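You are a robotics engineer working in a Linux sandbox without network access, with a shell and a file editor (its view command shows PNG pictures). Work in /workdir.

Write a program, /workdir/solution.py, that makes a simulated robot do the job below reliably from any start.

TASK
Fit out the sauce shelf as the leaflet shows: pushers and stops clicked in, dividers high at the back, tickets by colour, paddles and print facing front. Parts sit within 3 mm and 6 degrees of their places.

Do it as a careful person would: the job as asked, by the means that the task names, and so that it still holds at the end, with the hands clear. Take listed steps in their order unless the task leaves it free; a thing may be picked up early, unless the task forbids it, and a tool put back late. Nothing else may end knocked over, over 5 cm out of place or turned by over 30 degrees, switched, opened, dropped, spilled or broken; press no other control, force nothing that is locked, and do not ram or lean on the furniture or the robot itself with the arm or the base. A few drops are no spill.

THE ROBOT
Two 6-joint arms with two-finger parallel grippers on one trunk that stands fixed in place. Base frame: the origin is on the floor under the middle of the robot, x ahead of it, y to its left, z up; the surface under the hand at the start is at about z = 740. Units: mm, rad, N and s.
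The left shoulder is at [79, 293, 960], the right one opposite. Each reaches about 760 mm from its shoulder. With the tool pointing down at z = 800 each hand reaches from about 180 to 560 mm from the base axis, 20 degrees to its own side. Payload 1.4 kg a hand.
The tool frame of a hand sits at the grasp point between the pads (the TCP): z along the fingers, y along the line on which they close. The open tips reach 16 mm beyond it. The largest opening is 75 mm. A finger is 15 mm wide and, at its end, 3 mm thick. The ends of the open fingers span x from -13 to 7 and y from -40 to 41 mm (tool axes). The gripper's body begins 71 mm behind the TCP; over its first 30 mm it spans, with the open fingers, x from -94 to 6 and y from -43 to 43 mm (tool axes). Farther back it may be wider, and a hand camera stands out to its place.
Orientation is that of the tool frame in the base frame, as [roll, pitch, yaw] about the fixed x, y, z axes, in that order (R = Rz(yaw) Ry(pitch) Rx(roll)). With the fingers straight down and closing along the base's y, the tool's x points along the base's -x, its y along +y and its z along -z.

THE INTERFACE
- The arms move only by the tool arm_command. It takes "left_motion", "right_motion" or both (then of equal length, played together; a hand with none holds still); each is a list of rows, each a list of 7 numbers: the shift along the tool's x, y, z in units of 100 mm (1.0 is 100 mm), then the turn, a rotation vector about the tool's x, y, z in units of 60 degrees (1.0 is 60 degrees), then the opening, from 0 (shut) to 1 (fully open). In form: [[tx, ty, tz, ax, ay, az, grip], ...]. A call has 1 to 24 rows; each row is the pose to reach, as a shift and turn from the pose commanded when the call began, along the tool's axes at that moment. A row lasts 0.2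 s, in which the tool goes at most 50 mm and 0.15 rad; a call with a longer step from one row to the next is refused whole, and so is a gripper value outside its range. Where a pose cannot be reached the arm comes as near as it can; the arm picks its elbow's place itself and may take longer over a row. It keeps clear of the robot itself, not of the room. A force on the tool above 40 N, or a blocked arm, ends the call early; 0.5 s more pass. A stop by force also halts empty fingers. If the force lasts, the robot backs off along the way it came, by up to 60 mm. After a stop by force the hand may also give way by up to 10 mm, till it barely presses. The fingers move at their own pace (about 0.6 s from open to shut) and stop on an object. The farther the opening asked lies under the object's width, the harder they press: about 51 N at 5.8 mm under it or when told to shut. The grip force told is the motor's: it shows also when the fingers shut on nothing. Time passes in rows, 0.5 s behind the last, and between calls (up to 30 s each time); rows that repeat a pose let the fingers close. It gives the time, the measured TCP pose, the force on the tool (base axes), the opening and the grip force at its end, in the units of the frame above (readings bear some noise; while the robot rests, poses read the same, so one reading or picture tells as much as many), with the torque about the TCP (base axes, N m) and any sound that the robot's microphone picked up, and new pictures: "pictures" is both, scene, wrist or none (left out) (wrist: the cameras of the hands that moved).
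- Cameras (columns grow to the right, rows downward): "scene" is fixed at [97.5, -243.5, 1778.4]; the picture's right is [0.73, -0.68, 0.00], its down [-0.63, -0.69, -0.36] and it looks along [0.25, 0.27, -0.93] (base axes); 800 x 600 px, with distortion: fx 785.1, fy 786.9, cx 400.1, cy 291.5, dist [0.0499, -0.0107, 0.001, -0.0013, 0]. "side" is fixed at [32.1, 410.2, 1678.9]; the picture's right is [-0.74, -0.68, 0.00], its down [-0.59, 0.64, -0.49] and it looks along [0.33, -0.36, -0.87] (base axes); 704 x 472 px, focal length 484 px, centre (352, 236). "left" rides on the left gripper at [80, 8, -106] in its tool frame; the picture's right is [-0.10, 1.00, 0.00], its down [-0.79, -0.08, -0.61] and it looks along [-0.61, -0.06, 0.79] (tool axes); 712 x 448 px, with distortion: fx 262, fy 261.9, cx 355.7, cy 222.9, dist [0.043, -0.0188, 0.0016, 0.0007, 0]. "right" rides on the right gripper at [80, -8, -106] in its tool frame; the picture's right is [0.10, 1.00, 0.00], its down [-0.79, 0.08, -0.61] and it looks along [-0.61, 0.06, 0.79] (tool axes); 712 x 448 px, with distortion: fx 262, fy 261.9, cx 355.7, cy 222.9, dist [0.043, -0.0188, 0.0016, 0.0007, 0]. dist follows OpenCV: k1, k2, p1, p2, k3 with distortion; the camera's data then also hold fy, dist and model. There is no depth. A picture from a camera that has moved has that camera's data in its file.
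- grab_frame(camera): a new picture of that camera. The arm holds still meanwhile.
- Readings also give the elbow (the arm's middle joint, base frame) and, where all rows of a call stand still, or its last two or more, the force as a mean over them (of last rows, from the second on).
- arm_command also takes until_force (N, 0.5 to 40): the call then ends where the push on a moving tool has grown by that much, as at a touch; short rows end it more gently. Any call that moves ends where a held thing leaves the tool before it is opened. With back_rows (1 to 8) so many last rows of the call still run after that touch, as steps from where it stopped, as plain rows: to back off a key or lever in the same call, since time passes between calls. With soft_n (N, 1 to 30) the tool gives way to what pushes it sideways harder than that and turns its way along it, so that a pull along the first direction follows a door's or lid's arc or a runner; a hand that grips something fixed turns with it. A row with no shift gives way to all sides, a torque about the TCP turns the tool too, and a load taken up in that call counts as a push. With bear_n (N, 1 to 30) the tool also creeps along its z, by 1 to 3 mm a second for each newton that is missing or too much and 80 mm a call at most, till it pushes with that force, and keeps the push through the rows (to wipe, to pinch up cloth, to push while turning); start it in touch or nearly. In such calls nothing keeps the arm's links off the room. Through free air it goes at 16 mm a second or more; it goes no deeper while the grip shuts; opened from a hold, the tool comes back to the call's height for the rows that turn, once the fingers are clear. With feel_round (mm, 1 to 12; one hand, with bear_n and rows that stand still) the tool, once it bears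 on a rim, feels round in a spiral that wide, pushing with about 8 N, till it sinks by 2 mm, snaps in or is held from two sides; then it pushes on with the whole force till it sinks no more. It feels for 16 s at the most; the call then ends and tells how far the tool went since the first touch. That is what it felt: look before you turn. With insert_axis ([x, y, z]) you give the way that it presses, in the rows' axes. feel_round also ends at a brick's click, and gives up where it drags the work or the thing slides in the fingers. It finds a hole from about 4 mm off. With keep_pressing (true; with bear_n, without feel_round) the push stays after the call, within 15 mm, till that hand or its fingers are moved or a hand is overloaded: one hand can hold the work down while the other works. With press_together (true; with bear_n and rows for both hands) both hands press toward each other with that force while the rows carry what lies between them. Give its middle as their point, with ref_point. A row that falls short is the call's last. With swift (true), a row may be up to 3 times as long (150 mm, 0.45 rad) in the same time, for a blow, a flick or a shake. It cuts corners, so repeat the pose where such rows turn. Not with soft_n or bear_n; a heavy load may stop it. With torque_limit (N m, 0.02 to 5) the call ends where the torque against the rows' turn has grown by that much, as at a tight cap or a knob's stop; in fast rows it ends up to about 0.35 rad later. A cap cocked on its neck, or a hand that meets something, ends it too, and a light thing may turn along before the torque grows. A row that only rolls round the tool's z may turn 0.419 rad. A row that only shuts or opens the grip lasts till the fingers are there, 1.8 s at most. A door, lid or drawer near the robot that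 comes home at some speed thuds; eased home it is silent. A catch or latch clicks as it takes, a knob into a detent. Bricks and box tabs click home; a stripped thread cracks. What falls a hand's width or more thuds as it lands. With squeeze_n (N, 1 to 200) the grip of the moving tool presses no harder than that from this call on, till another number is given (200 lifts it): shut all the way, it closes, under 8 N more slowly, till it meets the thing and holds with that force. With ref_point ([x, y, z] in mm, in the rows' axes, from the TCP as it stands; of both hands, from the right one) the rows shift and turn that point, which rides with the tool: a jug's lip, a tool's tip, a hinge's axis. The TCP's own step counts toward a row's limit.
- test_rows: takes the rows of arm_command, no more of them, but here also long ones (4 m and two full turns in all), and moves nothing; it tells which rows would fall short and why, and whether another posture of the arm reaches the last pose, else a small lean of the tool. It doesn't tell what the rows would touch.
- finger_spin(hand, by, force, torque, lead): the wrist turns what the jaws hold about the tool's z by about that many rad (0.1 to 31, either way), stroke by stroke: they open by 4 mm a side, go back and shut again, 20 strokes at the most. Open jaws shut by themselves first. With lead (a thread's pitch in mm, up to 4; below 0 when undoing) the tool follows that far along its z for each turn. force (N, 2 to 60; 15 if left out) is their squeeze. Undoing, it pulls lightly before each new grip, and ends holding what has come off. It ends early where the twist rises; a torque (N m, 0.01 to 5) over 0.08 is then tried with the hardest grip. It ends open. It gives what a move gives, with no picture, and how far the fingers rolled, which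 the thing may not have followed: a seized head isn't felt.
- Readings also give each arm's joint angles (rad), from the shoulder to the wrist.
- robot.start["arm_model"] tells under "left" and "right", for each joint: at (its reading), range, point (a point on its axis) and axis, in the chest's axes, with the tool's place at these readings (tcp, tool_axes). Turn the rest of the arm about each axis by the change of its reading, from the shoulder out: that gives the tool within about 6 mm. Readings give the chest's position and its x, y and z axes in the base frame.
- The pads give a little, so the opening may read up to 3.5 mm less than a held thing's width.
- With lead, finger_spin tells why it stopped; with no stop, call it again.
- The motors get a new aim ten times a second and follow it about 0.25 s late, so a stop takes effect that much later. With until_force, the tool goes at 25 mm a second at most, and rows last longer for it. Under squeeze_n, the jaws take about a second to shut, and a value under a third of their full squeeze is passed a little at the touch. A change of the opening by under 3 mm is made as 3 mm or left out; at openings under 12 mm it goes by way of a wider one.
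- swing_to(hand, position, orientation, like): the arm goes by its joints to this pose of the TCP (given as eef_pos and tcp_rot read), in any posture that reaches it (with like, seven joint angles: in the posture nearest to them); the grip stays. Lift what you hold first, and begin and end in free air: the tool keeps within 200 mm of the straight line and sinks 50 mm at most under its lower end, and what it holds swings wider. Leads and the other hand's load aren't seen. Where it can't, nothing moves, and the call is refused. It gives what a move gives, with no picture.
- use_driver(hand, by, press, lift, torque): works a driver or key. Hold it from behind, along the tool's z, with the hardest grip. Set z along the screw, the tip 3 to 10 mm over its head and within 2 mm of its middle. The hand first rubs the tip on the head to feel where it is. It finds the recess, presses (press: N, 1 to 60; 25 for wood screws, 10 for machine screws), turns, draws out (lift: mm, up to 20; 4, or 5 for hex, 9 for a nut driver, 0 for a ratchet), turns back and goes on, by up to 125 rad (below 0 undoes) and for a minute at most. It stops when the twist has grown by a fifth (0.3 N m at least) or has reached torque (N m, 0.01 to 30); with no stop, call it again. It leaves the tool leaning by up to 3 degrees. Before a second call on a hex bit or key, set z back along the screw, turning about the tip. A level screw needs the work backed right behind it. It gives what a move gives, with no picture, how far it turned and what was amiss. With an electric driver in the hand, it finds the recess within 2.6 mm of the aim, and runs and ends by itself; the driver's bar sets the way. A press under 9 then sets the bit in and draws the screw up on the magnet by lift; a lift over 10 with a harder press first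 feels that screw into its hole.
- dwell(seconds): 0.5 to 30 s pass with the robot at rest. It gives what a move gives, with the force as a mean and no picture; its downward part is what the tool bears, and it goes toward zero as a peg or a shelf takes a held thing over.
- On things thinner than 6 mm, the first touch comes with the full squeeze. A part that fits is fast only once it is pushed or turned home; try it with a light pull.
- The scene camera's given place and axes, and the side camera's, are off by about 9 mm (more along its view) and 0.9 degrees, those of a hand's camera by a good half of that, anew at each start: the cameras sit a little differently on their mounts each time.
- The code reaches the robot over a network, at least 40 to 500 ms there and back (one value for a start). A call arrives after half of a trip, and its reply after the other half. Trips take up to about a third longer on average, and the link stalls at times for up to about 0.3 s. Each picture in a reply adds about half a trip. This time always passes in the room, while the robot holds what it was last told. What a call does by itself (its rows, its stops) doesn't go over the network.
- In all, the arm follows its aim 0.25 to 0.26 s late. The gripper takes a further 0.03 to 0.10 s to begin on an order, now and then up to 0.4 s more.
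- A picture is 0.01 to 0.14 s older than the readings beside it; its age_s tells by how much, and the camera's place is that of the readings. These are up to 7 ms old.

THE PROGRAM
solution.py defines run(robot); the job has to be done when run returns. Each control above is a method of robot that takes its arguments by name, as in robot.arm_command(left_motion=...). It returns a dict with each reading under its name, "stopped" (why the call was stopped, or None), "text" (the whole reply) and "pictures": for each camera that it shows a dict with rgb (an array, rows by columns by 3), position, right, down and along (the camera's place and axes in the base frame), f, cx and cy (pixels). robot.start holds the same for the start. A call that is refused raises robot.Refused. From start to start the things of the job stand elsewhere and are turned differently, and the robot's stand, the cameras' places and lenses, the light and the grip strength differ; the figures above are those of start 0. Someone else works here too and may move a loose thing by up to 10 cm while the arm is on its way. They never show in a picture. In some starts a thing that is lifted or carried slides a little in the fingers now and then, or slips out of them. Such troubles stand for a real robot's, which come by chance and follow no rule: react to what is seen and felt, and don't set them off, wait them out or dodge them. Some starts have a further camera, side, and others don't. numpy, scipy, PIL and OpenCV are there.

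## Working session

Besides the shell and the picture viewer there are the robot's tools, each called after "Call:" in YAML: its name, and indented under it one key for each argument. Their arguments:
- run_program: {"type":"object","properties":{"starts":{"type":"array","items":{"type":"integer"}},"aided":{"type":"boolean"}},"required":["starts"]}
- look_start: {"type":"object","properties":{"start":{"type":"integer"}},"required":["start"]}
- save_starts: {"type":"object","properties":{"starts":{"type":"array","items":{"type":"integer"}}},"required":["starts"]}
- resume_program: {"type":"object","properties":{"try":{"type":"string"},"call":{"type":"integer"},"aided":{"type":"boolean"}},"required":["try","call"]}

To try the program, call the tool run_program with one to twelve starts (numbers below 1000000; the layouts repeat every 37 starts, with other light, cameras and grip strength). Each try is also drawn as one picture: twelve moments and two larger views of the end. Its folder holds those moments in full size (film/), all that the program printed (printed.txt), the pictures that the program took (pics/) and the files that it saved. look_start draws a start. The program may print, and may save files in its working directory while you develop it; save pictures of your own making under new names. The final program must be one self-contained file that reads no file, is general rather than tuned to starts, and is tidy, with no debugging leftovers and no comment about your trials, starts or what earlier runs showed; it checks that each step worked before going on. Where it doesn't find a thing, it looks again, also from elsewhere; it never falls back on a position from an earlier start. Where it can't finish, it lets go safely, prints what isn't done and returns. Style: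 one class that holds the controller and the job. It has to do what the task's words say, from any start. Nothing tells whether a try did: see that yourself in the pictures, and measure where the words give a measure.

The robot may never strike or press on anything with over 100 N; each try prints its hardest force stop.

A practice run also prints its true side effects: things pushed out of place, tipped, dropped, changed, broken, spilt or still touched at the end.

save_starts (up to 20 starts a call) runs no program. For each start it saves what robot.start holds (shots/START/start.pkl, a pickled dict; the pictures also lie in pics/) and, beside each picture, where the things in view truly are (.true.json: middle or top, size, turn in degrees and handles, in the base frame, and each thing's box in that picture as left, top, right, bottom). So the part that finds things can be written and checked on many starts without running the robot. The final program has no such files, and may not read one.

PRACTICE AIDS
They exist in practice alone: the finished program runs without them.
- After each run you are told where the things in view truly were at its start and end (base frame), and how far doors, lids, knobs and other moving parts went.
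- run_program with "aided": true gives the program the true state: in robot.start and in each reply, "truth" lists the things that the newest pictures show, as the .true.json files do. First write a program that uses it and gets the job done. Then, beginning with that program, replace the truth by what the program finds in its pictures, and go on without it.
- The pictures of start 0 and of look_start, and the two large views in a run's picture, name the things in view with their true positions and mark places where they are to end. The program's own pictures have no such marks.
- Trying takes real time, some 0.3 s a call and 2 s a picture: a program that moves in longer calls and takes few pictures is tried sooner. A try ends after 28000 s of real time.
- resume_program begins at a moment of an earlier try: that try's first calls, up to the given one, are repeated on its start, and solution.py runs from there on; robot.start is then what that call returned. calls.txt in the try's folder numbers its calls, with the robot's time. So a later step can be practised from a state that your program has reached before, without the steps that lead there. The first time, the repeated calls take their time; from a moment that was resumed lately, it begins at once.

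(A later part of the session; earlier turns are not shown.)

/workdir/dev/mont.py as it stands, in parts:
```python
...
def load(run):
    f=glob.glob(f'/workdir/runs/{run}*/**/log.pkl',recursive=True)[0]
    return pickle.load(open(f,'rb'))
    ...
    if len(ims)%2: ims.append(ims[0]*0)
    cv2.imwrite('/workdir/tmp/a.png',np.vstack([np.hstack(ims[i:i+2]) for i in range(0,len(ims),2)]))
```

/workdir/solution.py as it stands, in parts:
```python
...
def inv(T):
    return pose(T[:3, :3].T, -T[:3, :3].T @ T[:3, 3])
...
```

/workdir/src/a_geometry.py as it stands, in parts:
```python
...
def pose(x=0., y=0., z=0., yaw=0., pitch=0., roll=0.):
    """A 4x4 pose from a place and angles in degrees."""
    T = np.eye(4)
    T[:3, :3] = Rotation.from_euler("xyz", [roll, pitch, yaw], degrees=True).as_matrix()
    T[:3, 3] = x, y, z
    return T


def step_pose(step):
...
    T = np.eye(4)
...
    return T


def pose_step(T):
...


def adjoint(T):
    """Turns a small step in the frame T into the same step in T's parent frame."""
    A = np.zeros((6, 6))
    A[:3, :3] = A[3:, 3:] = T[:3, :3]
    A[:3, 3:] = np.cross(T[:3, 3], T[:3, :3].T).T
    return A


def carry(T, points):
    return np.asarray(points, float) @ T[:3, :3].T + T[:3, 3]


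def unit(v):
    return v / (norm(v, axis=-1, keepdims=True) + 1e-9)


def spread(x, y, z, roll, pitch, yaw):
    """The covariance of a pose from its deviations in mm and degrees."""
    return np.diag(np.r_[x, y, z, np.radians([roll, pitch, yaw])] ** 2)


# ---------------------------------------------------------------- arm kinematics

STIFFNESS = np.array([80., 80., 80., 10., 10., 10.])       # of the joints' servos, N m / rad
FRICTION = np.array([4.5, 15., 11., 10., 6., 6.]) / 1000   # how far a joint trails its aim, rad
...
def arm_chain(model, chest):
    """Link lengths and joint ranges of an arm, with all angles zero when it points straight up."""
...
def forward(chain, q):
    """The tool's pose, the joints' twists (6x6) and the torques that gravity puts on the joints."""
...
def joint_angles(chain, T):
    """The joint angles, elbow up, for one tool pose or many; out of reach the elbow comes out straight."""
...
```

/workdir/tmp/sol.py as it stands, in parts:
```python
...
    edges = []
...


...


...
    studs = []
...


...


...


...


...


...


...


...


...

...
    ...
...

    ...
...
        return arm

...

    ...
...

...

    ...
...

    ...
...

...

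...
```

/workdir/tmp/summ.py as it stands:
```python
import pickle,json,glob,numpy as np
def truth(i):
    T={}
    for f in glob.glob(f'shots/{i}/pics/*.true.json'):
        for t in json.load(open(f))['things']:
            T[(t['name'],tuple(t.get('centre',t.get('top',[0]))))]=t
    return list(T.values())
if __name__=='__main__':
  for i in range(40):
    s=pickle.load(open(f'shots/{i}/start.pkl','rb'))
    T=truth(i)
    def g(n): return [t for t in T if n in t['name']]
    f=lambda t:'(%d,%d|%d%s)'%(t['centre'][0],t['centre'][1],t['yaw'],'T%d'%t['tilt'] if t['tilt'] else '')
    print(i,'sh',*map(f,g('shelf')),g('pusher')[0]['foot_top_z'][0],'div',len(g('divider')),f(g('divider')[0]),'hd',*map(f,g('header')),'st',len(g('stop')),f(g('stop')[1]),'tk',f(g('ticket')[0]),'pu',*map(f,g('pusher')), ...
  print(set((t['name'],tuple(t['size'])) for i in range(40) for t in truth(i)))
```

```bash
cd /workdir && python - <<'EOF'
s=open('src/a_geometry.py').read()
old=s[s.index('def step_pose'):s.index('def adjoint')]
new='''def step_pose(step):
    """The pose that a small step (a shift and a rotation vector, made together) leads to."""
    turn = np.array(step[3:], float)
    T = np.eye(4)
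    T[:3, :3] = cv2.Rodrigues(turn)[0]
    T[:3, 3] = cv2.Rodrigues(turn / 2)[0] @ step[:3]
    return T


def pose_step(T):
    turn = Rotation.from_matrix(T[:3, :3]).as_rotvec()
    return np.r_[T[:3, 3] @ cv2.Rodrigues(turn / 2)[0], turn]


'''
open('src/a_geometry.py','w').write(s.replace(old,new))
EOF
cat > src/b_shapes.py <<'EOF'

# ---------------------------------------------------------------- shapes

TABLE_Z = 740.
COLOURS = dict(table=(80, 110, 95), white=(225, 220, 205), wood=(205, 165, 105), clear=(200, 200, 215),
               black=(40, 42, 50), steel=(150, 155, 170), slot=(70, 60, 45), blue=(30, 60, 140),
               red=(200, 45, 45), green=(50, 150, 60), yellow=(215, 185, 30))
LANES = dict(yellow=-88, green=0, red=88)
DIVIDER_ROWS = (-132, -44, 44, 132)
FULL_GAP = 75.


def solid(corners, colour, radius=0., spacing=2.5):
    """A convex body: its bounding planes, and points along its edges, which may be rounded."""
    corners = np.array(corners, float)
    planes = np.unique(ConvexHull(corners).equations.round(6), axis=0)
    touches = np.abs(corners @ planes[:, :3].T + planes[:, 3]) < 1e-3
    edges = []
    for a, b in itertools.combinations(range(len(corners)), 2):
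        faces, along = planes[touches[a] & touches[b], :3], corners[b] - corners[a]
        length = norm(along) - 2 * max(radius, .7)
        if len(faces) == 2 and length > 0:
            count = int(length / spacing) + 1
            points = corners[a] + along / 2 + np.outer((np.arange(count) + .5) / count - .5, unit(along) * length)
            edges.append(np.c_[points, np.tile([*unit(along), *faces.ravel(), radius], (count, 1))])
    return Record(corners=corners, planes=planes, edges=edges, colour=np.array(COLOURS[colour], float),
                  centre=corners.mean(0), size=norm(corners - corners.mean(0), axis=1).max())


def box(xs, ys, zs, colour, radius=0., spacing=2.5):
    return solid(list(itertools.product(xs, ys, zs)), colour, radius, spacing)


def span(middle, width):
    return middle - width / 2, middle + width / 2


def shape(traced, untraced=()):
    """Joins solids to a shape; only the edges of the traced ones are sought in pictures."""
    edges = [(number, edge) for number, body in enumerate(traced) for edge in body.edges]
    table = np.vstack([np.c_[edge, np.tile([number, line], (len(edge), 1))]
                       for line, (number, edge) in enumerate(edges)])
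    solids = [*traced, *untraced]
    return Record(solids=solids, corners=np.vstack([body.corners for body in solids]), points=table[:, :3],
                  along=table[:, 3:6], faces=table[:, 6:12].reshape(-1, 2, 3), radius=table[:, 12:13],
                  owner=table[:, 13].astype(int), line=table[:, 14].astype(int))


def shelf_shape():
    """Like every part's frame, the shelf's has x toward the back, y to the left and its origin at the foot."""
    solids = [box((-115, 115), (-150, 150), (0, 8), "white", 1.2, 5),
              box((-115, -70), (-150, 150), (4, 20), "white", 0, 4),
              box((78, 115), (-150, 150), (4, 20), "white", 0, 4)]
    slots = [(x, y, 20.8, 5.8) for x in (-93, 93) for y in DIVIDER_ROWS] + [(101, y, 10.8, 10.8) for y in (-88, 88)]
    studs = []
    for colour, y in LANES.items():
        solids.append(box((-70, 78), span(y, 40.2), (8, 12), colour, 1.1, 4))
        studs.append(box(span(48, 14), span(y, 14), (10, 22), "steel", 1.5))
        slots += [(-79, y, 5.8, 60.8), (-106, y, 5.8, 56.8)]
    return shape(solids + [box(span(x, a), span(y, b), (20, 20.02), "slot") for x, y, a, b in slots], studs)


def pusher_shape():
    coil = [(-1 + 12 * np.cos(a), y, 29 + 12 * np.sin(a)) for a in np.arange(10) * np.pi / 5 for y in (-11, 11)]
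    return shape([box((-22, -17), (-26, 26), (0, 58), "black", 2, 1.5),
                  box((-19, 17), (-17, 17), (0, 16), "black", .3, 1.5),
                  box((-19, 12), (12, 17), (13, 44), "black", 2, 1.5),
                  box((-19, 12), (-17, -12), (13, 44), "black", 2, 1.5)], [solid(coil, "steel")])


def plate_shape(width, height, colour):
    return shape([box((-2.5, 2.5), span(0, width), (0, height), colour, .7, 1.5)])


def divider_shape():
    profile = ((-104, 11), (104, 11), (104, 68), (53, 68), (-104, 39))
    return shape([solid([(x, y, z) for x, z in profile for y in (-2.5, 2.5)], "clear", 1)]
                 + [box(span(x, 20), (-2.5, 2.5), (0, 13), "clear", .7, 1) for x in (-93, 93)])


def header_shape():
    return shape([box((-5, 5), (-100, 100), (80, 120), "blue", 1.5)]
                 + [box((-5, 5), span(y, 10), (0, 83), "blue", 1.5) for y in (-88, 88)])


def hand_shape(gap):
    """The gripper in its tool frame: two fingers of two pieces each, their carriage and the body."""
    sections = ((14.5, -9.2, 0, 2.8), (-8, -27.6, .7, 5.8), (-49.5, -60.2, 2, 21.9))     # z, back, inner, outer
    fingers = [solid([(x, side * (gap / 2 + y), z) for z, back, *ys in piece for x in (back, 6.5) for y in ys],
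                     "black", 0, 1.5) for side in (-1, 1) for piece in (sections[:2], sections[1:])]
    return shape(fingers, [box((-75, 6.5), span(0, max(gap + 52, 90)), (-72, -50), "black", 0, 99),
                           box((-94, 6), (-45, 45), (-200, -71), "black", 0, 99)])


def entry(body, eye, rays, grow=0.):
    """Where the rays (eye + t * ray) enter a solid: t, or infinity for those that miss it."""
    room = -(body.planes[:, :3] @ eye + body.planes[:, 3] - grow)
    rate = rays @ body.planes[:, :3].T + 1e-12
    t = room / rate
    near, far = np.where(rate < 0, t, 0).max(1), np.where(rate > 0, t, np.inf).min(1)
    return np.where((near < far) & (far > 0), near, np.inf)


def cast(placed, eye, rays):
    """Depth and colour along rays through (shape, pose, growth) triples; the table lies behind them."""
    depth, colour = np.full(len(rays), np.inf), np.tile(np.array(COLOURS["table"], float), (len(rays), 1))
    for form, T, grow in placed:
        start, local = carry(inv(T), eye), rays @ T[:3, :3]
        heading = unit(local)
        for body in form.solids:
            to = body.centre - start
            near = np.flatnonzero(to @ to - (heading @ to) ** 2 < (body.size + 2 * abs(grow)) ** 2)
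            if len(near):
                t = entry(body, start, local[near], grow)
                first = t < depth[near]
                depth[near[first]], colour[near[first]] = t[first], body.colour
    return depth, colour


def distance(form, points):
    """About how far the nearest of the points lies outside a shape."""
    return min((points @ body.planes[:, :3].T + body.planes[:, 3]).max(1).min() for body in form.solids)


# ---------------------------------------------------------------- pictures

def project(view, points):
    """Pixels of points that are given in the camera's frame."""
    xy = points[..., :2] / np.maximum(points[..., 2:], 1e-3)
    r2 = np.minimum((xy ** 2).sum(-1, keepdims=True), 3.2)
    k1, k2, p1, p2 = view.dist[:4]
    bent = xy * (1 + k1 * r2 + k2 * r2 ** 2 + 2 * np.clip(xy, -2, 2) @ [[p2], [p1]]) + r2 * [p2, p1]
    return np.clip(bent * view.focal + view.centre, -9999, 9999)


def in_frame(view, pixels):
    return ((pixels > 4) & (pixels < np.array(view.image.shape[1::-1]) - 5)).all(-1)


def sample(image, pixels):
    return cv2.remap(image, pixels.astype(np.float32), None, cv2.INTER_LINEAR, borderMode=cv2.BORDER_REPLICATE)


def trace(view, rim, T):
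    """An outline's pixels and outward normals, and how a step of its pose moves it along them."""
    pixels = project(view, carry(T, rim.points))
    slope = np.stack([project(view, carry(T, rim.points + .01 * e)) - pixels for e in np.eye(3)], 2) / .01
    normals = unit(np.einsum("nij,nj->ni", slope, rim.along)) @ [[0, 1], [-1, 0]]
    normals *= np.sign(np.einsum("ni,nij,nj->n", normals, slope, rim.outward))[:, None]
    rate = np.einsum("ni,nij->nj", normals, slope)
    return pixels, normals, np.c_[rate, np.cross(rim.points, rate)]


def seek_edges(view, rim, pixels, normals, reach):
    """Offset and strength of the expected change of colour along each normal."""
    steps = np.arange(-reach - 1.5, reach + 1.51, .5)
    lines = pixels[:, None] + normals[:, None] * steps[:, None]
    aside = (normals @ [[0, 1], [-1, 0]])[:, None]
    profile = np.einsum("nsc,nc->ns", sum(sample(view.image, lines + k * aside) for k in (-1, 0, 1)) / 3, rim.contrast)
    fall, steps = (profile[:, :-4] - profile[:, 4:]) / 2, steps[3:-3]
    peaks = np.where((fall[:, 1:-1] >= fall[:, :-2]) & (fall[:, 1:-1] > fall[:, 2:]), fall[:, 1:-1], 0).clip(0)
    rows, best = np.arange(len(pixels)), (np.sqrt(peaks) * np.exp(-.5 * (steps / reach) ** 2)).argmax(1)
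    a, b, c = (fall[rows, best + k] for k in range(3))
    return steps[best] + np.clip((a - c) / np.minimum(a - 2 * b + c, -1e-6), -1, 1) / 4, peaks[rows, best]

EOF
cat > src/c_filter.py <<'EOF'

class ShelfFitter:
    """The controller and the job."""

    def __init__(self, robot):
        self.robot, self.reading = robot, robot.start
        self.cov = np.zeros((0, 0))
        self.frames = []
        self.random = np.random.default_rng(0)
        self.left, self.right = self.arms = [self.new_arm("left", 1), self.new_arm("right", -1)]
        self.cameras = {name: self.new_frame(name, T=self.camera_pose(picture), cov=spread(9, 9, 14, .9, .9, .9))
                        for name, picture in robot.start["pictures"].items() if name in ("scene", "side")}
        self.shelf = self.new_frame("shelf", shelf_shape())
        self.small_rack = self.new_frame("rack", shape([box((-78, 78), (-92, 92), (0, 12), "wood", 1, 4)]))
        self.long_rack = self.new_frame("rack", shape([box((-114, 114), (-105, 105), (0, 12), "wood", 1, 4)]))
        self.pushers = [self.new_frame("pusher", pusher_shape()) for _ in LANES]
        self.stops = [self.new_part("stop", plate_shape(60, 52, "clear"), self.small_rack, pose(x, 48))
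                      for x in (-60, 0, 60)]
        self.tickets = [self.new_part("ticket", plate_shape(56, 36, colour), self.small_rack, pose(x, -48))
                        for x, colour in ((-60, "yellow"), (0, "red"), (60, "green"))]
        self.dividers = [self.new_part("divider", divider_shape(), self.long_rack, pose(0, y, 1))
                         for y in (-84, -42, 0, 42)]
        self.header = self.new_part("header", header_shape(), self.long_rack, pose(0, 88, yaw=90))
        self.parts = [*self.pushers, *self.stops, *self.dividers, *self.tickets, self.header]

    # ------------------------------------------------------------ the filter

    def new_states(self, cov):
        first = len(self.cov)
        self.cov = np.pad(self.cov, (0, len(cov)))
        self.cov[first:, first:] = cov
        return slice(first, len(self.cov))

    def new_frame(self, name, form=None, parent=None, T=None, cov=np.zeros((6, 6))):
        """Something with an uncertain pose T in its parent's frame; T is None until it has been found."""
        self.frames.append(Record(states=self.new_states(cov), name=name, shape=form, parent=parent, T=T, arm=None))
        return self.frames[-1]

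    def new_part(self, name, form, rack, T):
        return self.new_frame(name, form, rack, T, spread(.4, .4, .2, 1, 1, .5))

    def new_arm(self, side, sense):
        """An arm's joints are each off by an offset, a flex under load, some play and a rest that drifts."""
        arm = Record(side=side, sense=sense, load=None, gap=self.reading[side + "_finger_gap"],
                     chain=arm_chain(self.reading["arm_model"][side], self.reading["chest position"]),
                     errors=np.zeros((4, 6)), bias=np.zeros(6), band=FRICTION.copy(), drift=np.array([1.2, 1.2, 1.2, 2.5, 2.5, 3]) / 1000)
        arm.errors[1:3] = np.array([[1, 1, 1, 12, 12, 12], [2, .5, .5, 1, 2, 2]]) / 1000
        deviations = np.r_[20, 20, 20, 60, 60, 60, .5, .5, .5, 6, 6, 6, 1, 1, 1, 2, 2, 2, arm.drift * 1000] / 1000
        arm.states = self.new_states(np.diag(deviations ** 2))
        arm.q = arm.aim = joint_angles(arm.chain, self.read_pose(arm))
        arm.base = self.new_frame("base", T=pose(*arm.chain.origin), cov=spread(8, 8, 8, .8, .8, .8))
        arm.hand = self.new_frame("hand", hand_shape(arm.gap), arm.base, np.eye(4))
        arm.hand.arm = arm
        mount = inv(self.read_pose(arm)) @ self.camera_pose(self.reading["pictures"][side])
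        arm.camera = self.new_frame(side, None, arm.hand, mount, spread(4, 4, 6, .5, .5, .5))
        return arm

    def read_pose(self, arm):
        roll, pitch, yaw = np.degrees(self.reading[arm.side + "_tcp_rot"])
        return pose(*self.reading[arm.side + "_eef_pos"], yaw, pitch, roll)

    @staticmethod
    def camera_pose(picture):
        T = pose(*picture["position"])
        T[:3, :3] = Rotation.from_matrix(np.transpose([picture[k] for k in ("right", "down", "along")])).as_matrix()
        return T

    def linearise(self, frame):
        """A frame's pose in the room, and the step that an error of each state would give it."""
        if frame is None:
            return np.eye(4), np.zeros((6, len(self.cov)))
        T, slope = self.linearise(frame.parent)
        if frame.arm:
            arm = frame.arm
            torque = forward(arm.chain, arm.q)[2] - STIFFNESS * (arm.aim - arm.bias - arm.q)
            causes = np.array([np.ones(6), torque, np.clip(torque / STIFFNESS / FRICTION, -1, 1), np.ones(6)])
            tool, twists, _ = forward(arm.chain, arm.q + (causes * arm.errors).sum(0))
            T = T @ pose(*-arm.chain.origin)
            slope[:, arm.states] = np.tile(adjoint(T) @ twists, 4) * causes.ravel()
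            T = T @ tool
        T = T @ frame.T
        slope[:, frame.states] = adjoint(T)
        return T, slope

    def relation(self, frame, other):
        """A frame's pose in another's, and its slope by the states, as steps in the frame itself."""
        (T, slope), (U, other_slope) = self.linearise(frame), self.linearise(other)
        return inv(U) @ T, adjoint(inv(T)) @ (slope - other_slope)

    def where(self, frame, other=None):
        return self.relation(frame, other)[0]

    def correct(self, slope, weight, pull, noise):
        """Takes in a measured step, given by its information matrix and vector and by further noise."""
        gain = self.cov @ slope.T @ inv(np.eye(6) + weight @ (slope @ self.cov @ slope.T + noise))
        change = gain @ pull
        self.cov -= gain @ weight @ slope @ self.cov
        self.cov = (self.cov + self.cov.T) / 2
        for arm in self.arms:
            arm.errors += change[arm.states].reshape(4, 6)
        for frame in self.frames:
            if frame.T is not None:
                frame.T = frame.T @ step_pose(change[frame.states])

    def loosen(self, frame, cov):
        self.cov[frame.states, frame.states] += cov

    def put(self, frame, parent, T, cov=np.zeros((6, 6))):
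        """Forgets what was known of a frame and sets it anew."""
        frame.parent, frame.T = parent, T
        self.cov[frame.states] = self.cov[:, frame.states] = 0
        self.loosen(frame, cov)

    def hand_to(self, frame, parent, cov):
        """From now on the frame rides on another parent."""
        frame.T, slope = self.relation(frame, parent)
        frame.parent = parent
        change = np.eye(len(self.cov))
        change[frame.states] = slope
        self.cov = change @ self.cov @ change.T
        self.loosen(frame, cov)

    def take_reading(self, reading):
        self.reading = reading
        for arm in self.arms:
            q = joint_angles(arm.chain, self.read_pose(arm))
            keep = np.exp(-np.abs(q - arm.q) / .3 - norm(q - arm.q) / 1.5 - .01)
            rest = np.arange(arm.states.stop - 6, arm.states.stop)
            self.cov[rest] *= keep[:, None]
            self.cov[:, rest] *= keep
            self.cov[rest, rest] += (1 - keep ** 2) * arm.drift ** 2
            arm.errors[3] *= keep
            arm.q = q

    def known(self, frame):
        return frame is None or frame.T is not None and self.known(frame.parent)

    def things(self):
        return [frame for frame in self.frames if frame.shape and self.known(frame)]

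EOF
cat > src/d_vision.py <<'EOF'
    # ------------------------------------------------------------ seeing

    def snap(self, camera):
        """A new picture, with its lens."""
        reading = self.robot.grab_frame(camera=camera.name)
        for arm in self.arms:
            arm.hand.shape = hand_shape(self.reading[arm.side + "_finger_gap"])
        return self.view_of(camera, reading["pictures"][camera.name])

    @staticmethod
    def view_of(camera, picture):
        return Record(camera=camera, image=cv2.GaussianBlur(picture["rgb"].astype(np.float32), (0, 0), .6),
                      focal=(picture["f"], picture.get("fy", picture["f"])), centre=(picture["cx"], picture["cy"]),
                      dist=picture.get("dist", np.zeros(5)))

    def scenery(self, view, thing):
        """All other things, in the camera's frame."""
        to_camera = inv(self.where(view.camera))
        return [(other.shape, to_camera @ self.where(other)) for other in self.things() if other is not thing]

    @staticmethod
    def outline(view, form, T, scenery):
        """The points of a shape's outline that the camera should see against another colour."""
        eye = inv(T)[:3, 3]
        rays = unit(form.points - eye)
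        facing = np.einsum("nfi,ni->nf", form.faces, rays)
        on = np.flatnonzero((facing.prod(1) < 0) & in_frame(view, project(view, carry(T, form.points))))
        faces, radius = form.faces[on], form.radius[on]
        outward = unit(np.cross(form.along[on], rays[on]))
        outward *= np.sign((outward * faces.sum(1)).sum(1, keepdims=True))
        points = form.points[on] + radius * (outward - faces.sum(1) / (1 + faces.prod(1).sum(1, keepdims=True)))
        pixel = norm(points - eye, axis=1, keepdims=True) / view.focal[0]
        depth, _ = cast([(form, T, -.15)] + [(*other, 1.5) for other in scenery], np.zeros(3),
                        carry(T, form.points[on]))
        _, behind = cast([(form, T, 0)] + [(*other, 0) for other in scenery], np.zeros(3),
                         carry(T, form.points[on] + 2 * pixel * outward))
        contrast = np.array([body.colour for body in form.solids])[form.owner[on]] - behind
        seen = (depth >= 1) & (norm(contrast, axis=1) > 45)
        return Record(points=points[seen], along=form.along[on][seen], outward=outward[seen],
                      line=form.line[on][seen], contrast=unit(contrast[seen]))

    def guesses(self, view, rim, T, cov, blur):
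        """A few steps, within cov, that bring the outline near to edges of the picture."""
        some = self.random.permutation(len(rim.points))[:160]
        points, normals = rim.points[some], trace(view, rim, T)[1][some]
        pixels = project(view, carry(T, points))
        slope = np.array([project(view, carry(T @ step_pose(1e-4 * e), points)) - pixels for e in np.eye(6)]) / 1e-4
        root, kept, scale = np.linalg.cholesky(cov), np.zeros((1, 6)), 1.2
        for _ in range(4):
            width = np.clip(blur * scale / 4, 1, 6)
            image = cv2.GaussianBlur(view.image, (0, 0), width * .7)
            draws = np.vstack([kept, kept[self.random.integers(len(kept), size=1200)]
                               + scale * self.random.normal(size=(1200, 6))])
            moved = pixels + np.tensordot(draws @ root.T, slope, 1)
            fall = ((sample(image, moved - width * normals) - sample(image, moved + width * normals))
                    * rim.contrast[some]).sum(2)
            score = np.tanh(fall / 30).mean(1) - .003 * (draws ** 2).sum(1)
            kept, scale = draws[np.argsort(-score)[:25]], scale * .45
        return kept[[0, 4, 12]] @ root.T

    def refine(self, view, form, T, cov, scenery, step, reaches):
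        """Fits the outline to the edges by least squares, starting from the pose T moved by step."""
        fit = Record(step=step, share=0., count=0)
        for turn, reach in enumerate(reaches):
            if turn % 2 == 0:
                fit.rim = self.outline(view, form, T @ step_pose(fit.step), scenery)
            if len(fit.rim.points) < 15:
                return Record(step=step, share=0., count=0)
            pixels, normals, rate = trace(view, fit.rim, T @ step_pose(fit.step))
            offset, strength = seek_edges(view, fit.rim, pixels, normals, reach)
            wanted, miss = offset + rate @ fit.step, offset
            for width in (reach, reach / 2, reach / 3, reach / 3):
                trust = np.clip(strength / 8 - .2, 0, 1) / (1 + (miss / width) ** 2) ** 2
                shared = .2 ** 2 + (.12 * norm(rate[:, :3], axis=1)) ** 2       # the error common to an edge
                weights = trust / (.4 ** 2 + np.bincount(fit.rim.line, trust)[fit.rim.line] * shared / 2)
                fit.weight, fit.pull = rate.T * weights @ rate, rate.T * weights @ wanted
                fit.step = np.linalg.solve(inv(cov) + fit.weight, fit.pull)
                miss = wanted - rate @ fit.step
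            fit.good = (np.abs(miss) < 1.1) & (strength > 3)
            fit.share, fit.count = fit.good.mean(), len(miss)
        return fit

    def observe(self, view, thing, least=.55, noise=spread(.1, .1, .1, .06, .06, .06)):
        """Measures a thing near where it is expected: True if it is there, False if not, None if it is hidden."""
        T, slope = self.relation(thing, view.camera)
        cov, scenery = slope @ self.cov @ slope.T + noise, self.scenery(view, thing)
        rim = self.outline(view, thing.shape, T, scenery)
        if len(rim.points) < 25:
            return None
        rate = trace(view, rim, T)[2]
        blur = np.sqrt(np.median(((rate @ cov) * rate).sum(1)))
        steps = self.guesses(view, rim, T, cov, blur) if blur > 2 else [np.zeros(6)]
        fit = max((self.refine(view, thing.shape, T, cov, scenery, step, (6, 4, 3, 2.5)) for step in steps),
                  key=lambda fit: fit.share)
        found = fit.share >= least and fit.step @ inv(cov) @ fit.step < 60
        self.note("fit", view, thing, T, cov, fit, found, blur)  # DEV
        if found:
            self.correct(slope, fit.weight, fit.pull, noise)
        return found

    def matches(self, view, placed, stances, centre, reach, grain, count=1):
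        """Where on the table, within reach of centre, the picture looks like the shapes: (score, pose) pairs."""
        camera = self.where(view.camera)
        eye, foot = camera[:3, 3], pose(*centre, TABLE_Z)
        corners = np.vstack([carry(foot @ stance @ T, form.corners) for stance in stances for form, T in placed])
        level = corners[:, 2].mean()
        shadows = eye + (corners - eye) * (level - eye[2]) / (corners[:, 2:] - eye[2])
        half, shifts = int(np.abs(shadows[:, :2] - centre).max() / grain) + 6, int(reach / grain)

        def grid(n):
            xy = np.moveaxis(np.mgrid[-n:n + 1, -n:n + 1], 0, 2) * grain + centre
            return np.dstack([xy, np.full(xy.shape[:2], level)])

        pixels = project(view, carry(inv(camera), grid(half + shifts)))
        ground = np.log(sample(view.image, pixels) + 25)
        ground[~in_frame(view, pixels)] = np.median(ground, axis=(0, 1))
        found = []
        for stance in stances:
            depth, colour = cast([(form, foot @ stance @ T, 0) for form, T in placed], eye,
                                 grid(half).reshape(-1, 3) - eye)
            mask = cv2.dilate(np.isfinite(depth).reshape(2 * half + 1, -1).astype(np.float32), np.ones((9, 9)))
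            model = cv2.GaussianBlur(np.log(colour + 25).reshape(*mask.shape, 3).astype(np.float32), (0, 0), .8)
            score = likeness(ground, model, mask)
            for _ in range(count):
                row, column = np.unravel_index(score.argmax(), score.shape)
                found.append((score[row, column], pose((row - shifts) * grain, (column - shifts) * grain) @ foot @ stance))
                cv2.circle(score, (int(column), int(row)), int(40 / grain), -1, -1)
        return sorted(found, key=lambda match: -match[0])

EOF
cat >> src/b_shapes.py <<'EOF'

def likeness(ground, model, mask):
    """The correlation of a masked model with a picture at every shift; hue counts more than brightness."""
    ground, model = (image - .65 * image.mean(2, keepdims=True) for image in (ground, model))
    mask = mask / mask.sum()
    model = model - np.tensordot(mask, model, 2)

    def mean(image, weights):
        return cv2.matchTemplate(np.ascontiguousarray(image), weights, cv2.TM_CCORR)

    variance = mean((ground ** 2).sum(2), mask) - sum(mean(ground[..., c], mask) ** 2 for c in range(3))
    power = np.tensordot(mask, model ** 2, 2).sum()
    return mean(ground, model * mask[..., None]) / np.sqrt((variance.clip(0) + .15 * power) * power)

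EOF
cat > dev/build.py <<'EOF'
"""build.py [final | tail.py ...] -> solution.py ; always writes tmp/sol.py (importable, with DEV lines)"""
import sys,glob,re
body=''.join(open(f).read() for f in sorted(glob.glob('/workdir/src/[a-z]_*.py')))
open('/workdir/tmp/sol.py','w').write(body)
if sys.argv[1:]==['final']:
    open('/workdir/solution.py','w').write(''.join(l for l in body.splitlines(True) if '# DEV' not in l))
elif sys.argv[1:]:
    open('/workdir/solution.py','w').write(body+''.join(open(f).read() if f.endswith('.py') else f+'\n' for f in ['/workdir/dev/wrap.py']+sys.argv[1:]))
EOF
python dev/build.py; cat > tmp/u2.py <<'EOF'
import sys,pickle,time; sys.path[:0]=['tmp','dev']
from sol import *
from summ import truth
np.set_printoptions(precision=2,suppress=True,linewidth=180)
ShelfFitter.note=lambda *a:None
for i in range(40):
    s=pickle.load(open(f'shots/{i}/start.pkl','rb')); TT=truth(i); t0=time.time()
    c=np.array([t for t in TT if 'header' in t['name']][0]['centre'][:2])+[10,-393]
    F=ShelfFitter(Record(start=s)); v=F.view_of(F.cameras['scene'],s['pictures']['scene']); o=[]
    for th,off,cen,reach in ((F.shelf,(0,0),(470,0),300),(F.small_rack,(55,-295),(520,-280),250),(F.long_rack,(-10,305),(470,300),250)):
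        pl=[(th.shape,np.eye(4))]+[(p.shape,p.T) for p in F.parts if p.parent is th]
        m=F.matches(v,pl,[pose()],np.array(cen),reach,3,2)
        o.append('%.2f/%.2f %4d %4d'%(m[0][0],m[1][0],*(m[0][1][:2,3]-c-off)))
    P=np.array([t['centre'][:2] for t in TT if t['name']=='pusher'])
    m=F.matches(v,[(F.pushers[0].shape,np.eye(4))],[pose()],c+[-130,-300],220,2,5)
    o.append(' '.join('%.2f:%d'%(a,norm(P-T[:2,3],axis=1).min()) for a,T in m))
    print(i,' | '.join(o),'%.1fs'%(time.time()-t0))
EOF
OMP_NUM_THREADS=1 python tmp/u2.py
```

```text
0 0.81/0.52   -3   12 | 0.77/0.38   -5   12 | 0.41/0.39   -5   13 | 0.59:11 0.52:120 0.50:16 0.49:12 0.47:143 0.3s
1 0.81/0.53   20   21 | 0.77/0.35   15   21 | 0.72/0.58   21   28 | 0.70:28 0.64:27 0.53:30 0.41:138 0.41:203 0.3s
2 0.45/0.31   -8   -2 | 0.73/0.37  -10   -2 | 0.66/0.54  -10   -1 | 0.62:6 0.60:6 0.58:7 0.41:141 0.40:126 0.3s
3 0.69/0.47   14   -9 | 0.73/0.36   21   -6 | 0.67/0.56    0   -8 | 0.67:24 0.58:20 0.57:27 0.35:137 0.34:92 0.3s
4 0.83/0.52   -4   34 | 0.76/0.36   -6   40 | 0.72/0.58   -6   32 | 0.60:47 0.59:37 0.58:49 0.32:96 0.32:138 0.3s
5 0.87/0.59    9   -7 | 0.78/0.39    7   -7 | 0.74/0.59   10   -9 | 0.62:8 0.51:11 0.44:8 0.40:145 0.34:150 0.2s
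6 0.74/0.47   15   11 | 0.74/0.36   13    5 | 0.31/0.30   25 -264 | 0.59:15 0.57:14 0.57:15 0.39:85 0.37:62 0.2s
7 0.53/0.38   32   -9 | 0.73/0.35   33  -12 | 0.62/0.53   33    4 | 0.68:30 0.64:27 0.60:27 0.40:77 0.40:131 0.2s
8 0.43/0.27   -3   24 | 0.46/0.23   -2   30 | 0.58/0.49   -8   19 | 0.66:29 0.58:32 0.56:27 0.37:83 0.36:78 0.2s
9 0.64/0.47   -3    9 | 0.73/0.35    4    9 | 0.67/0.53  -11   13 | 0.69:16 0.69:11 0.58:9 0.33:159 0.31:106 0.2s
10 0.78/0.50  -12   14 | 0.76/0.36  -11   14 | 0.75/0.60  -17   15 | 0.61:15 0.59:16 0.50:13 0.41:248 0.39:89 0.2s
11 0.84/0.53    9  -27 | 0.76/0.37    7  -27 | 0.63/0.51   10  -29 | 0.68:23 0.65:25 0.60:21 0.41:108 0.40:159 0.2s
12 0.82/0.51   -6   17 | 0.78/0.39   -2   17 | 0.73/0.57  -11   18 | 0.70:17 0.67:16 0.56:21 0.40:138 0.36:128 0.2s
13 0.73/0.50   13    7 | 0.72/0.37   17    1 | 0.68/0.55   11   14 | 0.70:19 0.63:20 0.47:17 0.35:57 0.30:91 0.2s
14 0.82/0.55   16   -8 | 0.75/0.36   14  -11 | 0.70/0.55   14   -7 | 0.72:16 0.68:13 0.65:17 0.38:198 0.33:120 0.2s
15 0.75/0.48    4   22 | 0.72/0.36    8   22 | 0.71/0.57   -4   23 | 0.67:21 0.64:23 0.52:27 0.36:254 0.31:219 0.2s
16 0.86/0.55  -27   -5 | 0.76/0.36  -26   -5 | 0.64/0.48  -29   -7 | 0.69:24 0.67:24 0.61:29 0.33:184 0.31:128 0.2s
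17 0.73/0.48  -20    9 | 0.72/0.38  -25   12 | 0.68/0.55  -16   10 | 0.62:24 0.50:28 0.47:27 0.40:68 0.33:167 0.2s
18 0.52/0.36    3    0 | 0.70/0.37    7    0 | 0.55/0.50    1    4 | 0.58:7 0.56:9 0.41:49 0.38:81 0.35:105 0.2s
19 0.74/0.47  -10  -21 | 0.73/0.37   -6  -24 | 0.71/0.57  -15  -23 | 0.73:21 0.72:21 0.56:19 0.31:105 0.30:188 0.2s
20 0.47/0.37  -17    3 | 0.75/0.35  -19    9 | 0.73/0.55  -16    1 | 0.60:16 0.58:22 0.57:17 0.43:49 0.31:157 0.2s
21 0.57/0.39  -10   -6 | 0.77/0.37  -15   -6 | 0.68/0.55   -9   -2 | 0.71:13 0.63:14 0.53:11 0.42:189 0.39:157 0.2s
22 0.72/0.48   10    4 | 0.74/0.36    8    7 | 0.69/0.54    8   -1 | 0.61:19 0.59:16 0.57:17 0.33:173 0.31:103 0.2s
23 0.83/0.53    4  -11 | 0.73/0.37    2  -14 | 0.71/0.56   -1   -7 | 0.63:11 0.58:12 0.57:15 0.34:106 0.32:138 0.2s
24 0.65/0.47   10   -9 | 0.76/0.37   11  -15 | 0.71/0.57    8   -2 | 0.58:15 0.54:15 0.49:13 0.31:82 0.31:146 0.2s
25 0.70/0.43   -8    0 | 0.69/0.36   -4    3 | 0.70/0.55  -13   -2 | 0.54:1 0.47:3 0.41:154 0.40:158 0.39:208 0.3s
26 0.70/0.44   14   -8 | 0.72/0.37   15   -5 | 0.67/0.54   12  -13 | 0.68:19 0.56:19 0.56:16 0.26:86 0.26:123 0.3s
27 0.71/0.46    1    2 | 0.73/0.37    2    5 | 0.68/0.54    2    0 | 0.46:7 0.45:7 0.36:23 0.33:192 0.30:119 0.2s
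28 0.77/0.50   22  -17 | 0.75/0.37   23  -17 | 0.71/0.57   17  -19 | 0.56:31 0.44:27 0.42:26 0.35:170 0.31:111 0.2s
29 0.80/0.52   -3   -4 | 0.75/0.38   -8   -7 | 0.72/0.58    4   -3 | 0.56:8 0.51:11 0.46:6 0.40:143 0.36:170 0.2s
30 0.44/0.29    1    9 | 0.75/0.34    5    6 | 0.63/0.50   -4   22 | 0.71:8 0.67:9 0.55:12 0.31:142 0.30:85 0.2s
31 0.73/0.50   -1   -5 | 0.79/0.38    0   -8 | 0.55/0.51    3   -1 | 0.61:5 0.60:1 0.60:7 0.38:106 0.37:223 0.3s
32 0.49/0.34   -1   -7 | 0.75/0.36    0  -10 | 0.63/0.53    0    0 | 0.75:7 0.67:7 0.66:8 0.41:138 0.37:97 0.3s
33 0.76/0.49    5   19 | 0.75/0.35    9   22 | 0.69/0.54    0   14 | 0.62:23 0.50:28 0.43:22 0.35:123 0.34:203 0.2s
34 0.81/0.53  -17   -6 | 0.72/0.33  -19    0 | 0.58/0.41  -16  -11 | 0.65:15 0.53:20 0.51:23 0.32:123 0.31:36 0.2s
35 0.56/0.39   14    3 | 0.77/0.37    9    3 | 0.65/0.53   21    7 | 0.74:10 0.59:16 0.56:12 0.41:152 0.37:112 0.2s
36 0.75/0.48   -7    4 | 0.77/0.37   -6    7 | 0.70/0.55  -12    2 | 0.54:4 0.47:5 0.43:9 0.40:215 0.37:204 0.2s
37 0.67/0.49    6   -3 | 0.76/0.36    1   -6 | 0.64/0.49   10   -2 | 0.55:3 0.46:7 0.40:7 0.35:116 0.34:150 0.2s
38 0.84/0.58   -4   18 | 0.75/0.36    0   15 | 0.67/0.54   -6   28 | 0.61:14 0.54:14 0.52:21 0.35:144 0.32:111 0.2s
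39 0.55/0.36    4   19 | 0.76/0.35    2   19 | 0.61/0.47    2   23 | 0.64:23 0.61:22 0.59:23 0.37:158 0.32:187 0.2s
```

```bash
cd /workdir && python - <<'EOF'
s=open('src/b_shapes.py').read()
s=s.replace('''def entry(body''','''def stances(form, step):
    """The poses in which a shape lies firmly on the plane z = 0, turned in steps of so many degrees."""
    mass = np.average([body.centre for body in form.solids], 0,
                      [ConvexHull(body.corners).volume for body in form.solids])
    poses = []
    for plane in np.unique(ConvexHull(form.corners).equations.round(6), axis=0):
        T = pose(pitch=np.degrees(np.arcsin(plane[0])), roll=np.degrees(np.arctan2(-plane[1], -plane[2])))
        corners = carry(T, form.corners - mass)
        height = -corners[:, 2].min()
        if -ConvexHull(corners[corners[:, 2] < .01 - height, :2]).equations[:, 2].max() > .3 * height:
            poses += [pose(z=height, yaw=yaw) @ T @ pose(*-mass) for yaw in range(0, 360, step)]
    return poses


def entry(body''')
open('src/b_shapes.py','w').write(s)
s=open('src/c_filter.py').read()
s=s.replace("spread(9, 9, 14, .9, .9, .9)","spread(10, 10, 15, 1, 1, 1)")
open('src/c_filter.py','w').write(s)
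EOF
cat >> src/d_vision.py <<'EOF'
    def search(self, view, thing, centre, reach):
        """Seeks a thing of unknown pose on the table, within reach of centre."""
        self.put(thing, None, None)
        placed = [(thing.shape, np.eye(4))] + [(part.shape, part.T) for part in self.parts if part.parent is thing]
        if thing.name in ("shelf", "rack"):
            grain, rough = 3, [pose(yaw=yaw) for yaw in (-14, 0, 14)]
            fine = [pose(yaw=yaw) for yaw in range(-20, 21, 5)]
        else:
            grain, rough, fine = 1.5, stances(thing.shape, 120), stances(thing.shape, 12)
        others = [other for other in self.things() if not other.arm]
        scenery, tried, best = self.scenery(view, thing), [], (0, None)
        for _, guess in self.matches(view, placed, rough, np.array(centre), reach, 1.5 * grain, 6):
            middle = carry(guess, thing.shape.corners.mean(0))
            if len(tried) == 4 or any(norm(middle - spot) < 35 for spot in tried) or any(
                    distance(other.shape, carry(inv(self.where(other)), [middle])) < 12 for other in others):
                continue
            tried.append(middle)
            for score, T in self.matches(view, placed, fine, middle[:2], 24, grain)[:8]:
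                if score > .4:
                    self.put(thing, None, T, on_table(T, 4, 6))
                    seen = self.where(thing, view.camera)
                    fit = self.refine(view, thing.shape, seen, on_table(T, 4, 6) + spread(3, 3, 3, 1, 1, 1), scenery,
                                      np.zeros(6), (6, 4, 3, 2.5))
                    self.note("try", view, thing, T, score, fit)  # DEV
                    if fit.share > .55 and score + fit.share / 2 > best[0]:
                        best = score + fit.share / 2, T
        self.put(thing, None, best[1], on_table(best[1], 5, 7) if best[0] else np.zeros((6, 6)))
        return bool(best[0])

EOF
python - <<'EOF'
s=open('/workdir/src/a_geometry.py').read()
s=s.replace('''

# ---------------------------------------------------------------- arm kin''','''

def on_table(T, shift, turn):
    """The covariance of the pose T of a thing that may have slid and turned on a level surface."""
    level = adjoint(inv(T) @ pose(*T[:3, 3]))
    return level @ spread(shift, shift, .05, .02, .02, turn) @ level.T


# ---------------------------------------------------------------- arm kin''')
open('/workdir/src/a_geometry.py','w').write(s)
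EOF
cat > dev/show.py <<'EOF'
import sys; sys.path[:0]=['/workdir/tmp','/workdir/dev']
from sol import *
np.set_printoptions(precision=2,suppress=True,linewidth=200)
def overlay(view,items,s=2,crop=None,label=''):
    """items: (T camera-frame, rim, good)"""
    im=cv2.resize(view.image[:,:,::-1],None,fx=s,fy=s,interpolation=cv2.INTER_CUBIC).clip(0,255).astype(np.uint8); U=[]
    for T,rim,good in items:
        uv=project(view,carry(T,rim.points)); U.append(uv)
        for k,u in enumerate((uv+.5)*s-.5): cv2.circle(im,(int(u[0]*8),int(u[1]*8)),7,(255,255,0) if good is None else (0,255,0) if good[k] else (255,0,255),-1,cv2.LINE_AA,3)
    if crop:
        c=(U[0].min(0)+U[0].max(0))/2*s; im=cv2.getRectSubPix(im,crop,(int(c[0])+.5,int(c[1])+.5))
    if view.camera.name in('left','right'): im=im[::-1,::-1].copy()
    cv2.putText(im,label,(3,14),0,.5,(0,0,0),3); cv2.putText(im,label,(3,14),0,.5,(0,255,255),1)
    return im
def sheet(ims,cols,name='/workdir/tmp/a.png'):
    h=max(i.shape[0] for i in ims); w=max(i.shape[1] for i in ims)
    ims=[np.pad(i,((0,h-i.shape[0]),(0,w-i.shape[1]),(0,0))) for i in ims]; ims+= [ims[0]*0]*(-len(ims)%cols)
    cv2.imwrite(name,np.vstack([np.hstack(ims[i:i+cols]) for i in range(0,len(ims),cols)]))
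def pusher_T(t):
    T=pose(yaw=t['yaw']+90,pitch=-90 if t['tilt'] else 0); return pose(*t['centre'])@T@pose(2.5,0,-29)
def deg(v): return np.r_[v[:3],np.degrees(v[3:])]
EOF
python dev/build.py; cat > tmp/u3.py <<'EOF'
import sys,pickle,time; sys.path[:0]=['tmp','dev']
from show import *
from summ import truth
print([T[2,:3].round(2) for T in stances(pusher_shape(),360)],[len(stances(f,360)) for f in (divider_shape(),header_shape(),plate_shape(60,52,'red'))])
ShelfFitter.note=lambda *a:None
for i in range(0,40,2):
    s=pickle.load(open(f'shots/{i}/start.pkl','rb')); TT=truth(i); t0=time.time()
    c=np.array([t for t in TT if 'header' in t['name']][0]['centre'][:2])+[10,-393]
    F=ShelfFitter(Record(start=s)); v=F.view_of(F.cameras['scene'],s['pictures']['scene']); o=[]
    F.note=lambda k,*a: o.append('%.2f'%a[4].share) if k=='fit' else 0
    for th,off,cen,reach in ((F.shelf,(0,0),(470,0),300),(F.small_rack,(55,-295),(520,-280),250),(F.long_rack,(-10,305),(470,300),250)):
        if F.search(v,th,cen,reach): F.observe(v,th)
        else: o.append('----')
    e=F.small_rack.T[:2,3]-c-(55,-295) if F.small_rack.T is not None else np.zeros(2)
    P=[pusher_T(t) for t in TT if t['name']=='pusher']
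    for p in F.pushers:
        if F.search(v,p,c+[-130,-300],220):
            F.observe(v,p); T=pose(*-e)@p.T; Q=min(P,key=lambda Q:norm(Q[:3,3]-T[:3,3])); d=pose_step(inv(Q)@T); o.append('%s(%.0fmm %.0fd)'%('S' if Q[2,2]>.5 else 'L',norm(d[:3]),np.degrees(norm(d[3:]))))
        else: o.append('none')
    print(i,*o,'%.1fs'%(time.time()-t0))
EOF
OMP_NUM_THREADS=1 python tmp/u3.py
```

```text
[array([1., 0., 0.]), array([0., 0., 1.]), array([-0.26,  0.97,  0.  ]), array([-0.26, -0.97,  0.  ]), array([-0.98, -0.  , -0.18])] [2, 2, 2]
0 0.84 0.94 0.66 0.94 L(3mm 0d) 0.85 S(3mm 0d) 0.56 S(5mm 10d) 17.7s
2 0.77 0.99 0.82 0.74 S(2mm 0d) 0.80 S(1mm 1d) 0.74 S(1mm 1d) 19.7s
4 1.00 1.00 1.00 0.92 L(2mm 2d) 0.90 L(2mm 1d) 0.98 S(2mm 1d) 23.9s
6 0.98 1.00 ---- 0.96 S(189mm 167d) 0.82 S(1mm 0d) 0.65 S(1mm 1d) 23.2s
8 0.82 0.76 0.76 0.99 S(5mm 1d) 0.96 S(3mm 2d) 0.91 S(2mm 2d) 26.4s
10 1.00 1.00 1.00 0.85 S(135mm 170d) 0.75 S(2mm 2d) 0.76 S(1mm 1d) 23.7s
12 0.95 1.00 1.00 0.98 L(2mm 2d) 0.81 S(3mm 1d) 0.83 S(2mm 2d) 24.8s
14 1.00 1.00 1.00 0.88 S(4mm 0d) 0.85 S(5mm 0d) 0.87 S(5mm 0d) 22.7s
16 0.99 1.00 0.99 0.96 L(4mm 2d) 0.88 S(5mm 1d) 0.93 S(5mm 1d) 19.4s
18 0.92 0.99 0.84 0.96 L(4mm 1d) 0.91 S(3mm 0d) 0.66 L(30mm 144d) 17.7s
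20 0.97 1.00 1.00 0.98 L(2mm 0d) 0.97 S(4mm 1d) 0.85 S(4mm 0d) 19.1s
22 0.97 1.00 1.00 0.94 S(4mm 0d) 0.80 S(3mm 0d) 0.68 S(4mm 0d) 21.5s
24 0.93 1.00 1.00 0.92 L(1mm 0d) 0.83 S(2mm 4d) 0.84 S(1mm 0d) 22.0s
26 1.00 1.00 0.99 0.97 S(3mm 1d) 0.91 S(3mm 1d) 0.72 S(4mm 10d) 20.5s
28 1.00 1.00 1.00 0.93 L(8mm 180d) 0.92 S(118mm 121d) 0.79 S(2mm 0d) 21.9s
30 0.85 1.00 1.00 0.90 S(3mm 1d) 0.97 L(1mm 1d) 0.90 S(1mm 1d) 20.8s
32 0.82 1.00 0.62 0.78 S(3mm 0d) 0.88 S(5mm 1d) 0.88 S(4mm 0d) 21.9s
34 0.99 1.00 1.00 0.99 L(4mm 1d) 0.92 L(63mm 180d) 0.86 S(6mm 1d) 19.0s
36 1.00 1.00 1.00 0.97 L(1mm 1d) 0.81 S(1mm 1d) 0.83 L(9mm 180d) 20.4s
38 1.00 1.00 1.00 0.81 S(2mm 2d) 0.82 L(54mm 180d) 0.78 S(2mm 2d) 17.7s
```

```bash
cd /workdir && python - <<'EOF'
s=open('src/d_vision.py').read()
s=s.replace('''                        best = score + fit.share / 2, T
''','''                        best = score + fit.share / 2, T
            if best[0] > 1.05:
                break
''')
open('src/d_vision.py','w').write(s)
EOF
python dev/build.py; cat > tmp/u3.py <<'EOF'
import sys,pickle,time; sys.path[:0]=['tmp','dev']
from show import *
from summ import truth
ShelfFitter.note=lambda *a:None
ims=[]
for i in (6,10,18,28,34,36,38,29):
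    s=pickle.load(open(f'shots/{i}/start.pkl','rb')); TT=truth(i); t0=time.time()
    c=np.array([t for t in TT if 'header' in t['name']][0]['centre'][:2])+[10,-393]
    F=ShelfFitter(Record(start=s)); v=F.view_of(F.cameras['scene'],s['pictures']['scene']); o=[]
    for th,off,cen,reach in ((F.shelf,(0,0),(470,0),300),(F.small_rack,(55,-295),(520,-280),250)):
        if F.search(v,th,cen,reach): F.observe(v,th)
    e=F.small_rack.T[:2,3]-c-(55,-295)
    P=[pusher_T(t) for t in TT if t['name']=='pusher']
    for p in F.pushers:
        N=[]; F.note=lambda *a:N.append(a)
        if F.search(v,p,c+[-130,-300],220):
            F.observe(v,p); T=pose(*-e)@p.T; Q=min(P,key=lambda Q:norm(carry(Q,[0,0,29])-carry(T,[0,0,29]))); d=pose_step(inv(Q)@T); lab='%d %s(%.0fmm %.0fd)'%(i,'S' if Q[2,2]>.5 else 'L',norm(d[:3]),np.degrees(norm(d[3:])))
            f=N[-1]; ims.append(overlay(v,[(f[3]@step_pose(f[5].step),f[5].rim,f[5].good)],4,(220,220),lab))
            print(lab,len(P),*['%.2f/%.2f'%(a[4],a[5].share) for a in N[:-1]][:8])
    print('%.1fs'%(time.time()-t0))
sheet(ims,6)
EOF
OMP_NUM_THREADS=1 python tmp/u3.py
```

```text
6 S(189mm 167d) 3 0.63/0.65 0.62/0.66 0.59/0.49 0.59/0.52 0.59/0.65 0.59/0.51 0.59/0.51 0.58/0.40
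6 S(1mm 0d) 3 0.62/0.64 0.62/0.65 0.60/0.65 0.59/0.53 0.59/0.51 0.59/0.51 0.58/0.50 0.58/0.46
6 S(1mm 1d) 3 0.63/0.65 0.62/0.65 0.60/0.64 0.59/0.52 0.59/0.43 0.59/0.53 0.59/0.46 0.58/0.50
20.6s
10 S(2mm 2d) 3 0.65/0.80 0.64/0.78 0.62/0.60 0.62/0.57 0.61/0.59 0.60/0.66 0.60/0.81 0.59/0.72
10 S(134mm 170d) 3 0.62/0.75 0.60/0.76 0.59/0.75 0.57/0.64 0.57/0.47 0.56/0.48 0.56/0.49 0.56/0.63
10 S(1mm 1d) 3 0.63/0.75 0.60/0.75 0.60/0.74 0.57/0.69 0.57/0.63 0.56/0.47 0.56/0.42 0.56/0.69
12.1s
18 L(5mm 1d) 3 0.72/0.83 0.71/0.75 0.70/0.93 0.68/0.93 0.67/0.76 0.66/0.84 0.66/0.76 0.66/0.51
18 S(3mm 0d) 3 0.62/0.52 0.61/0.39 0.61/0.46 0.61/0.74 0.61/0.35 0.60/0.71 0.60/0.38 0.59/0.30
18 L(59mm 170d) 3 0.62/0.53 0.61/0.39 0.61/0.41 0.61/0.36 0.61/0.65 0.60/0.41 0.60/0.66 0.59/0.30
11.9s
28 L(8mm 180d) 3 0.61/0.79 0.55/0.79 0.55/0.68 0.55/0.50 0.53/0.53 0.53/0.50 0.53/0.79 0.53/0.49
28 S(2mm 0d) 3 0.61/0.79 0.56/0.79 0.55/0.69 0.55/0.49 0.53/0.48 0.53/0.59 0.53/0.49 0.53/0.79
28 S(119mm 121d) 3 0.54/0.93 0.53/0.85 0.53/0.89 0.52/0.94 0.51/0.90 0.50/0.90 0.48/0.89 0.48/0.92
14.8s
34 L(5mm 1d) 3 0.77/0.99 0.73/0.99 0.70/0.99 0.70/0.63 0.70/0.69 0.67/0.74 0.66/0.68 0.66/0.62
34 S(6mm 1d) 3 0.65/0.86 0.65/0.86 0.60/0.86 0.59/0.86 0.57/0.55 0.56/0.77 0.56/0.82 0.55/0.76
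34 L(64mm 179d) 3 0.64/0.98 0.64/0.85 0.64/0.98 0.63/0.55 0.63/0.62 0.63/0.98 0.62/0.80 0.62/0.52
6.5s
36 L(1mm 1d) 3 0.60/0.73 0.59/0.94 0.58/0.70 0.57/0.71 0.56/0.73 0.55/0.63 0.55/0.94 0.55/0.62
36 S(1mm 0d) 3 0.61/0.82 0.58/0.83 0.53/0.76 0.53/0.88 0.52/0.74 0.50/0.75 0.50/0.74 0.50/0.83
36 L(9mm 180d) 3 0.49/0.93 0.49/0.69 0.48/0.93 0.47/0.94 0.47/0.67 0.47/0.69 0.47/0.64 0.47/0.76
16.4s
38 S(2mm 2d) 3 0.73/0.86 0.72/0.86 0.67/0.78 0.61/0.67 0.59/0.85 0.58/0.68 0.57/0.49 0.56/0.54
38 L(55mm 179d) 3 0.53/0.41 0.53/0.45 0.52/0.44 0.51/0.46 0.51/0.46 0.50/0.78 0.50/0.62 0.50/0.46
38 S(2mm 2d) 3 0.53/0.40 0.53/0.45 0.52/0.44 0.51/0.46 0.50/0.47 0.50/0.78 0.50/0.45 0.50/0.52
16.5s
29 L(3mm 1d) 3 0.64/0.91 0.64/0.91 0.61/0.85 0.61/0.85 0.57/0.90 0.57/0.70 0.57/0.82 0.56/0.71
29 L(4mm 2d) 3 0.74/0.92 0.74/0.92 0.69/0.75 0.68/0.76 0.67/0.92 0.66/0.93 0.65/0.70 0.65/0.74
29 L(6mm 1d) 3 0.65/0.77 0.62/0.56 0.62/0.77 0.62/0.96 0.60/0.96 0.60/0.77 0.60/0.57 0.59/0.71
7.1s
```

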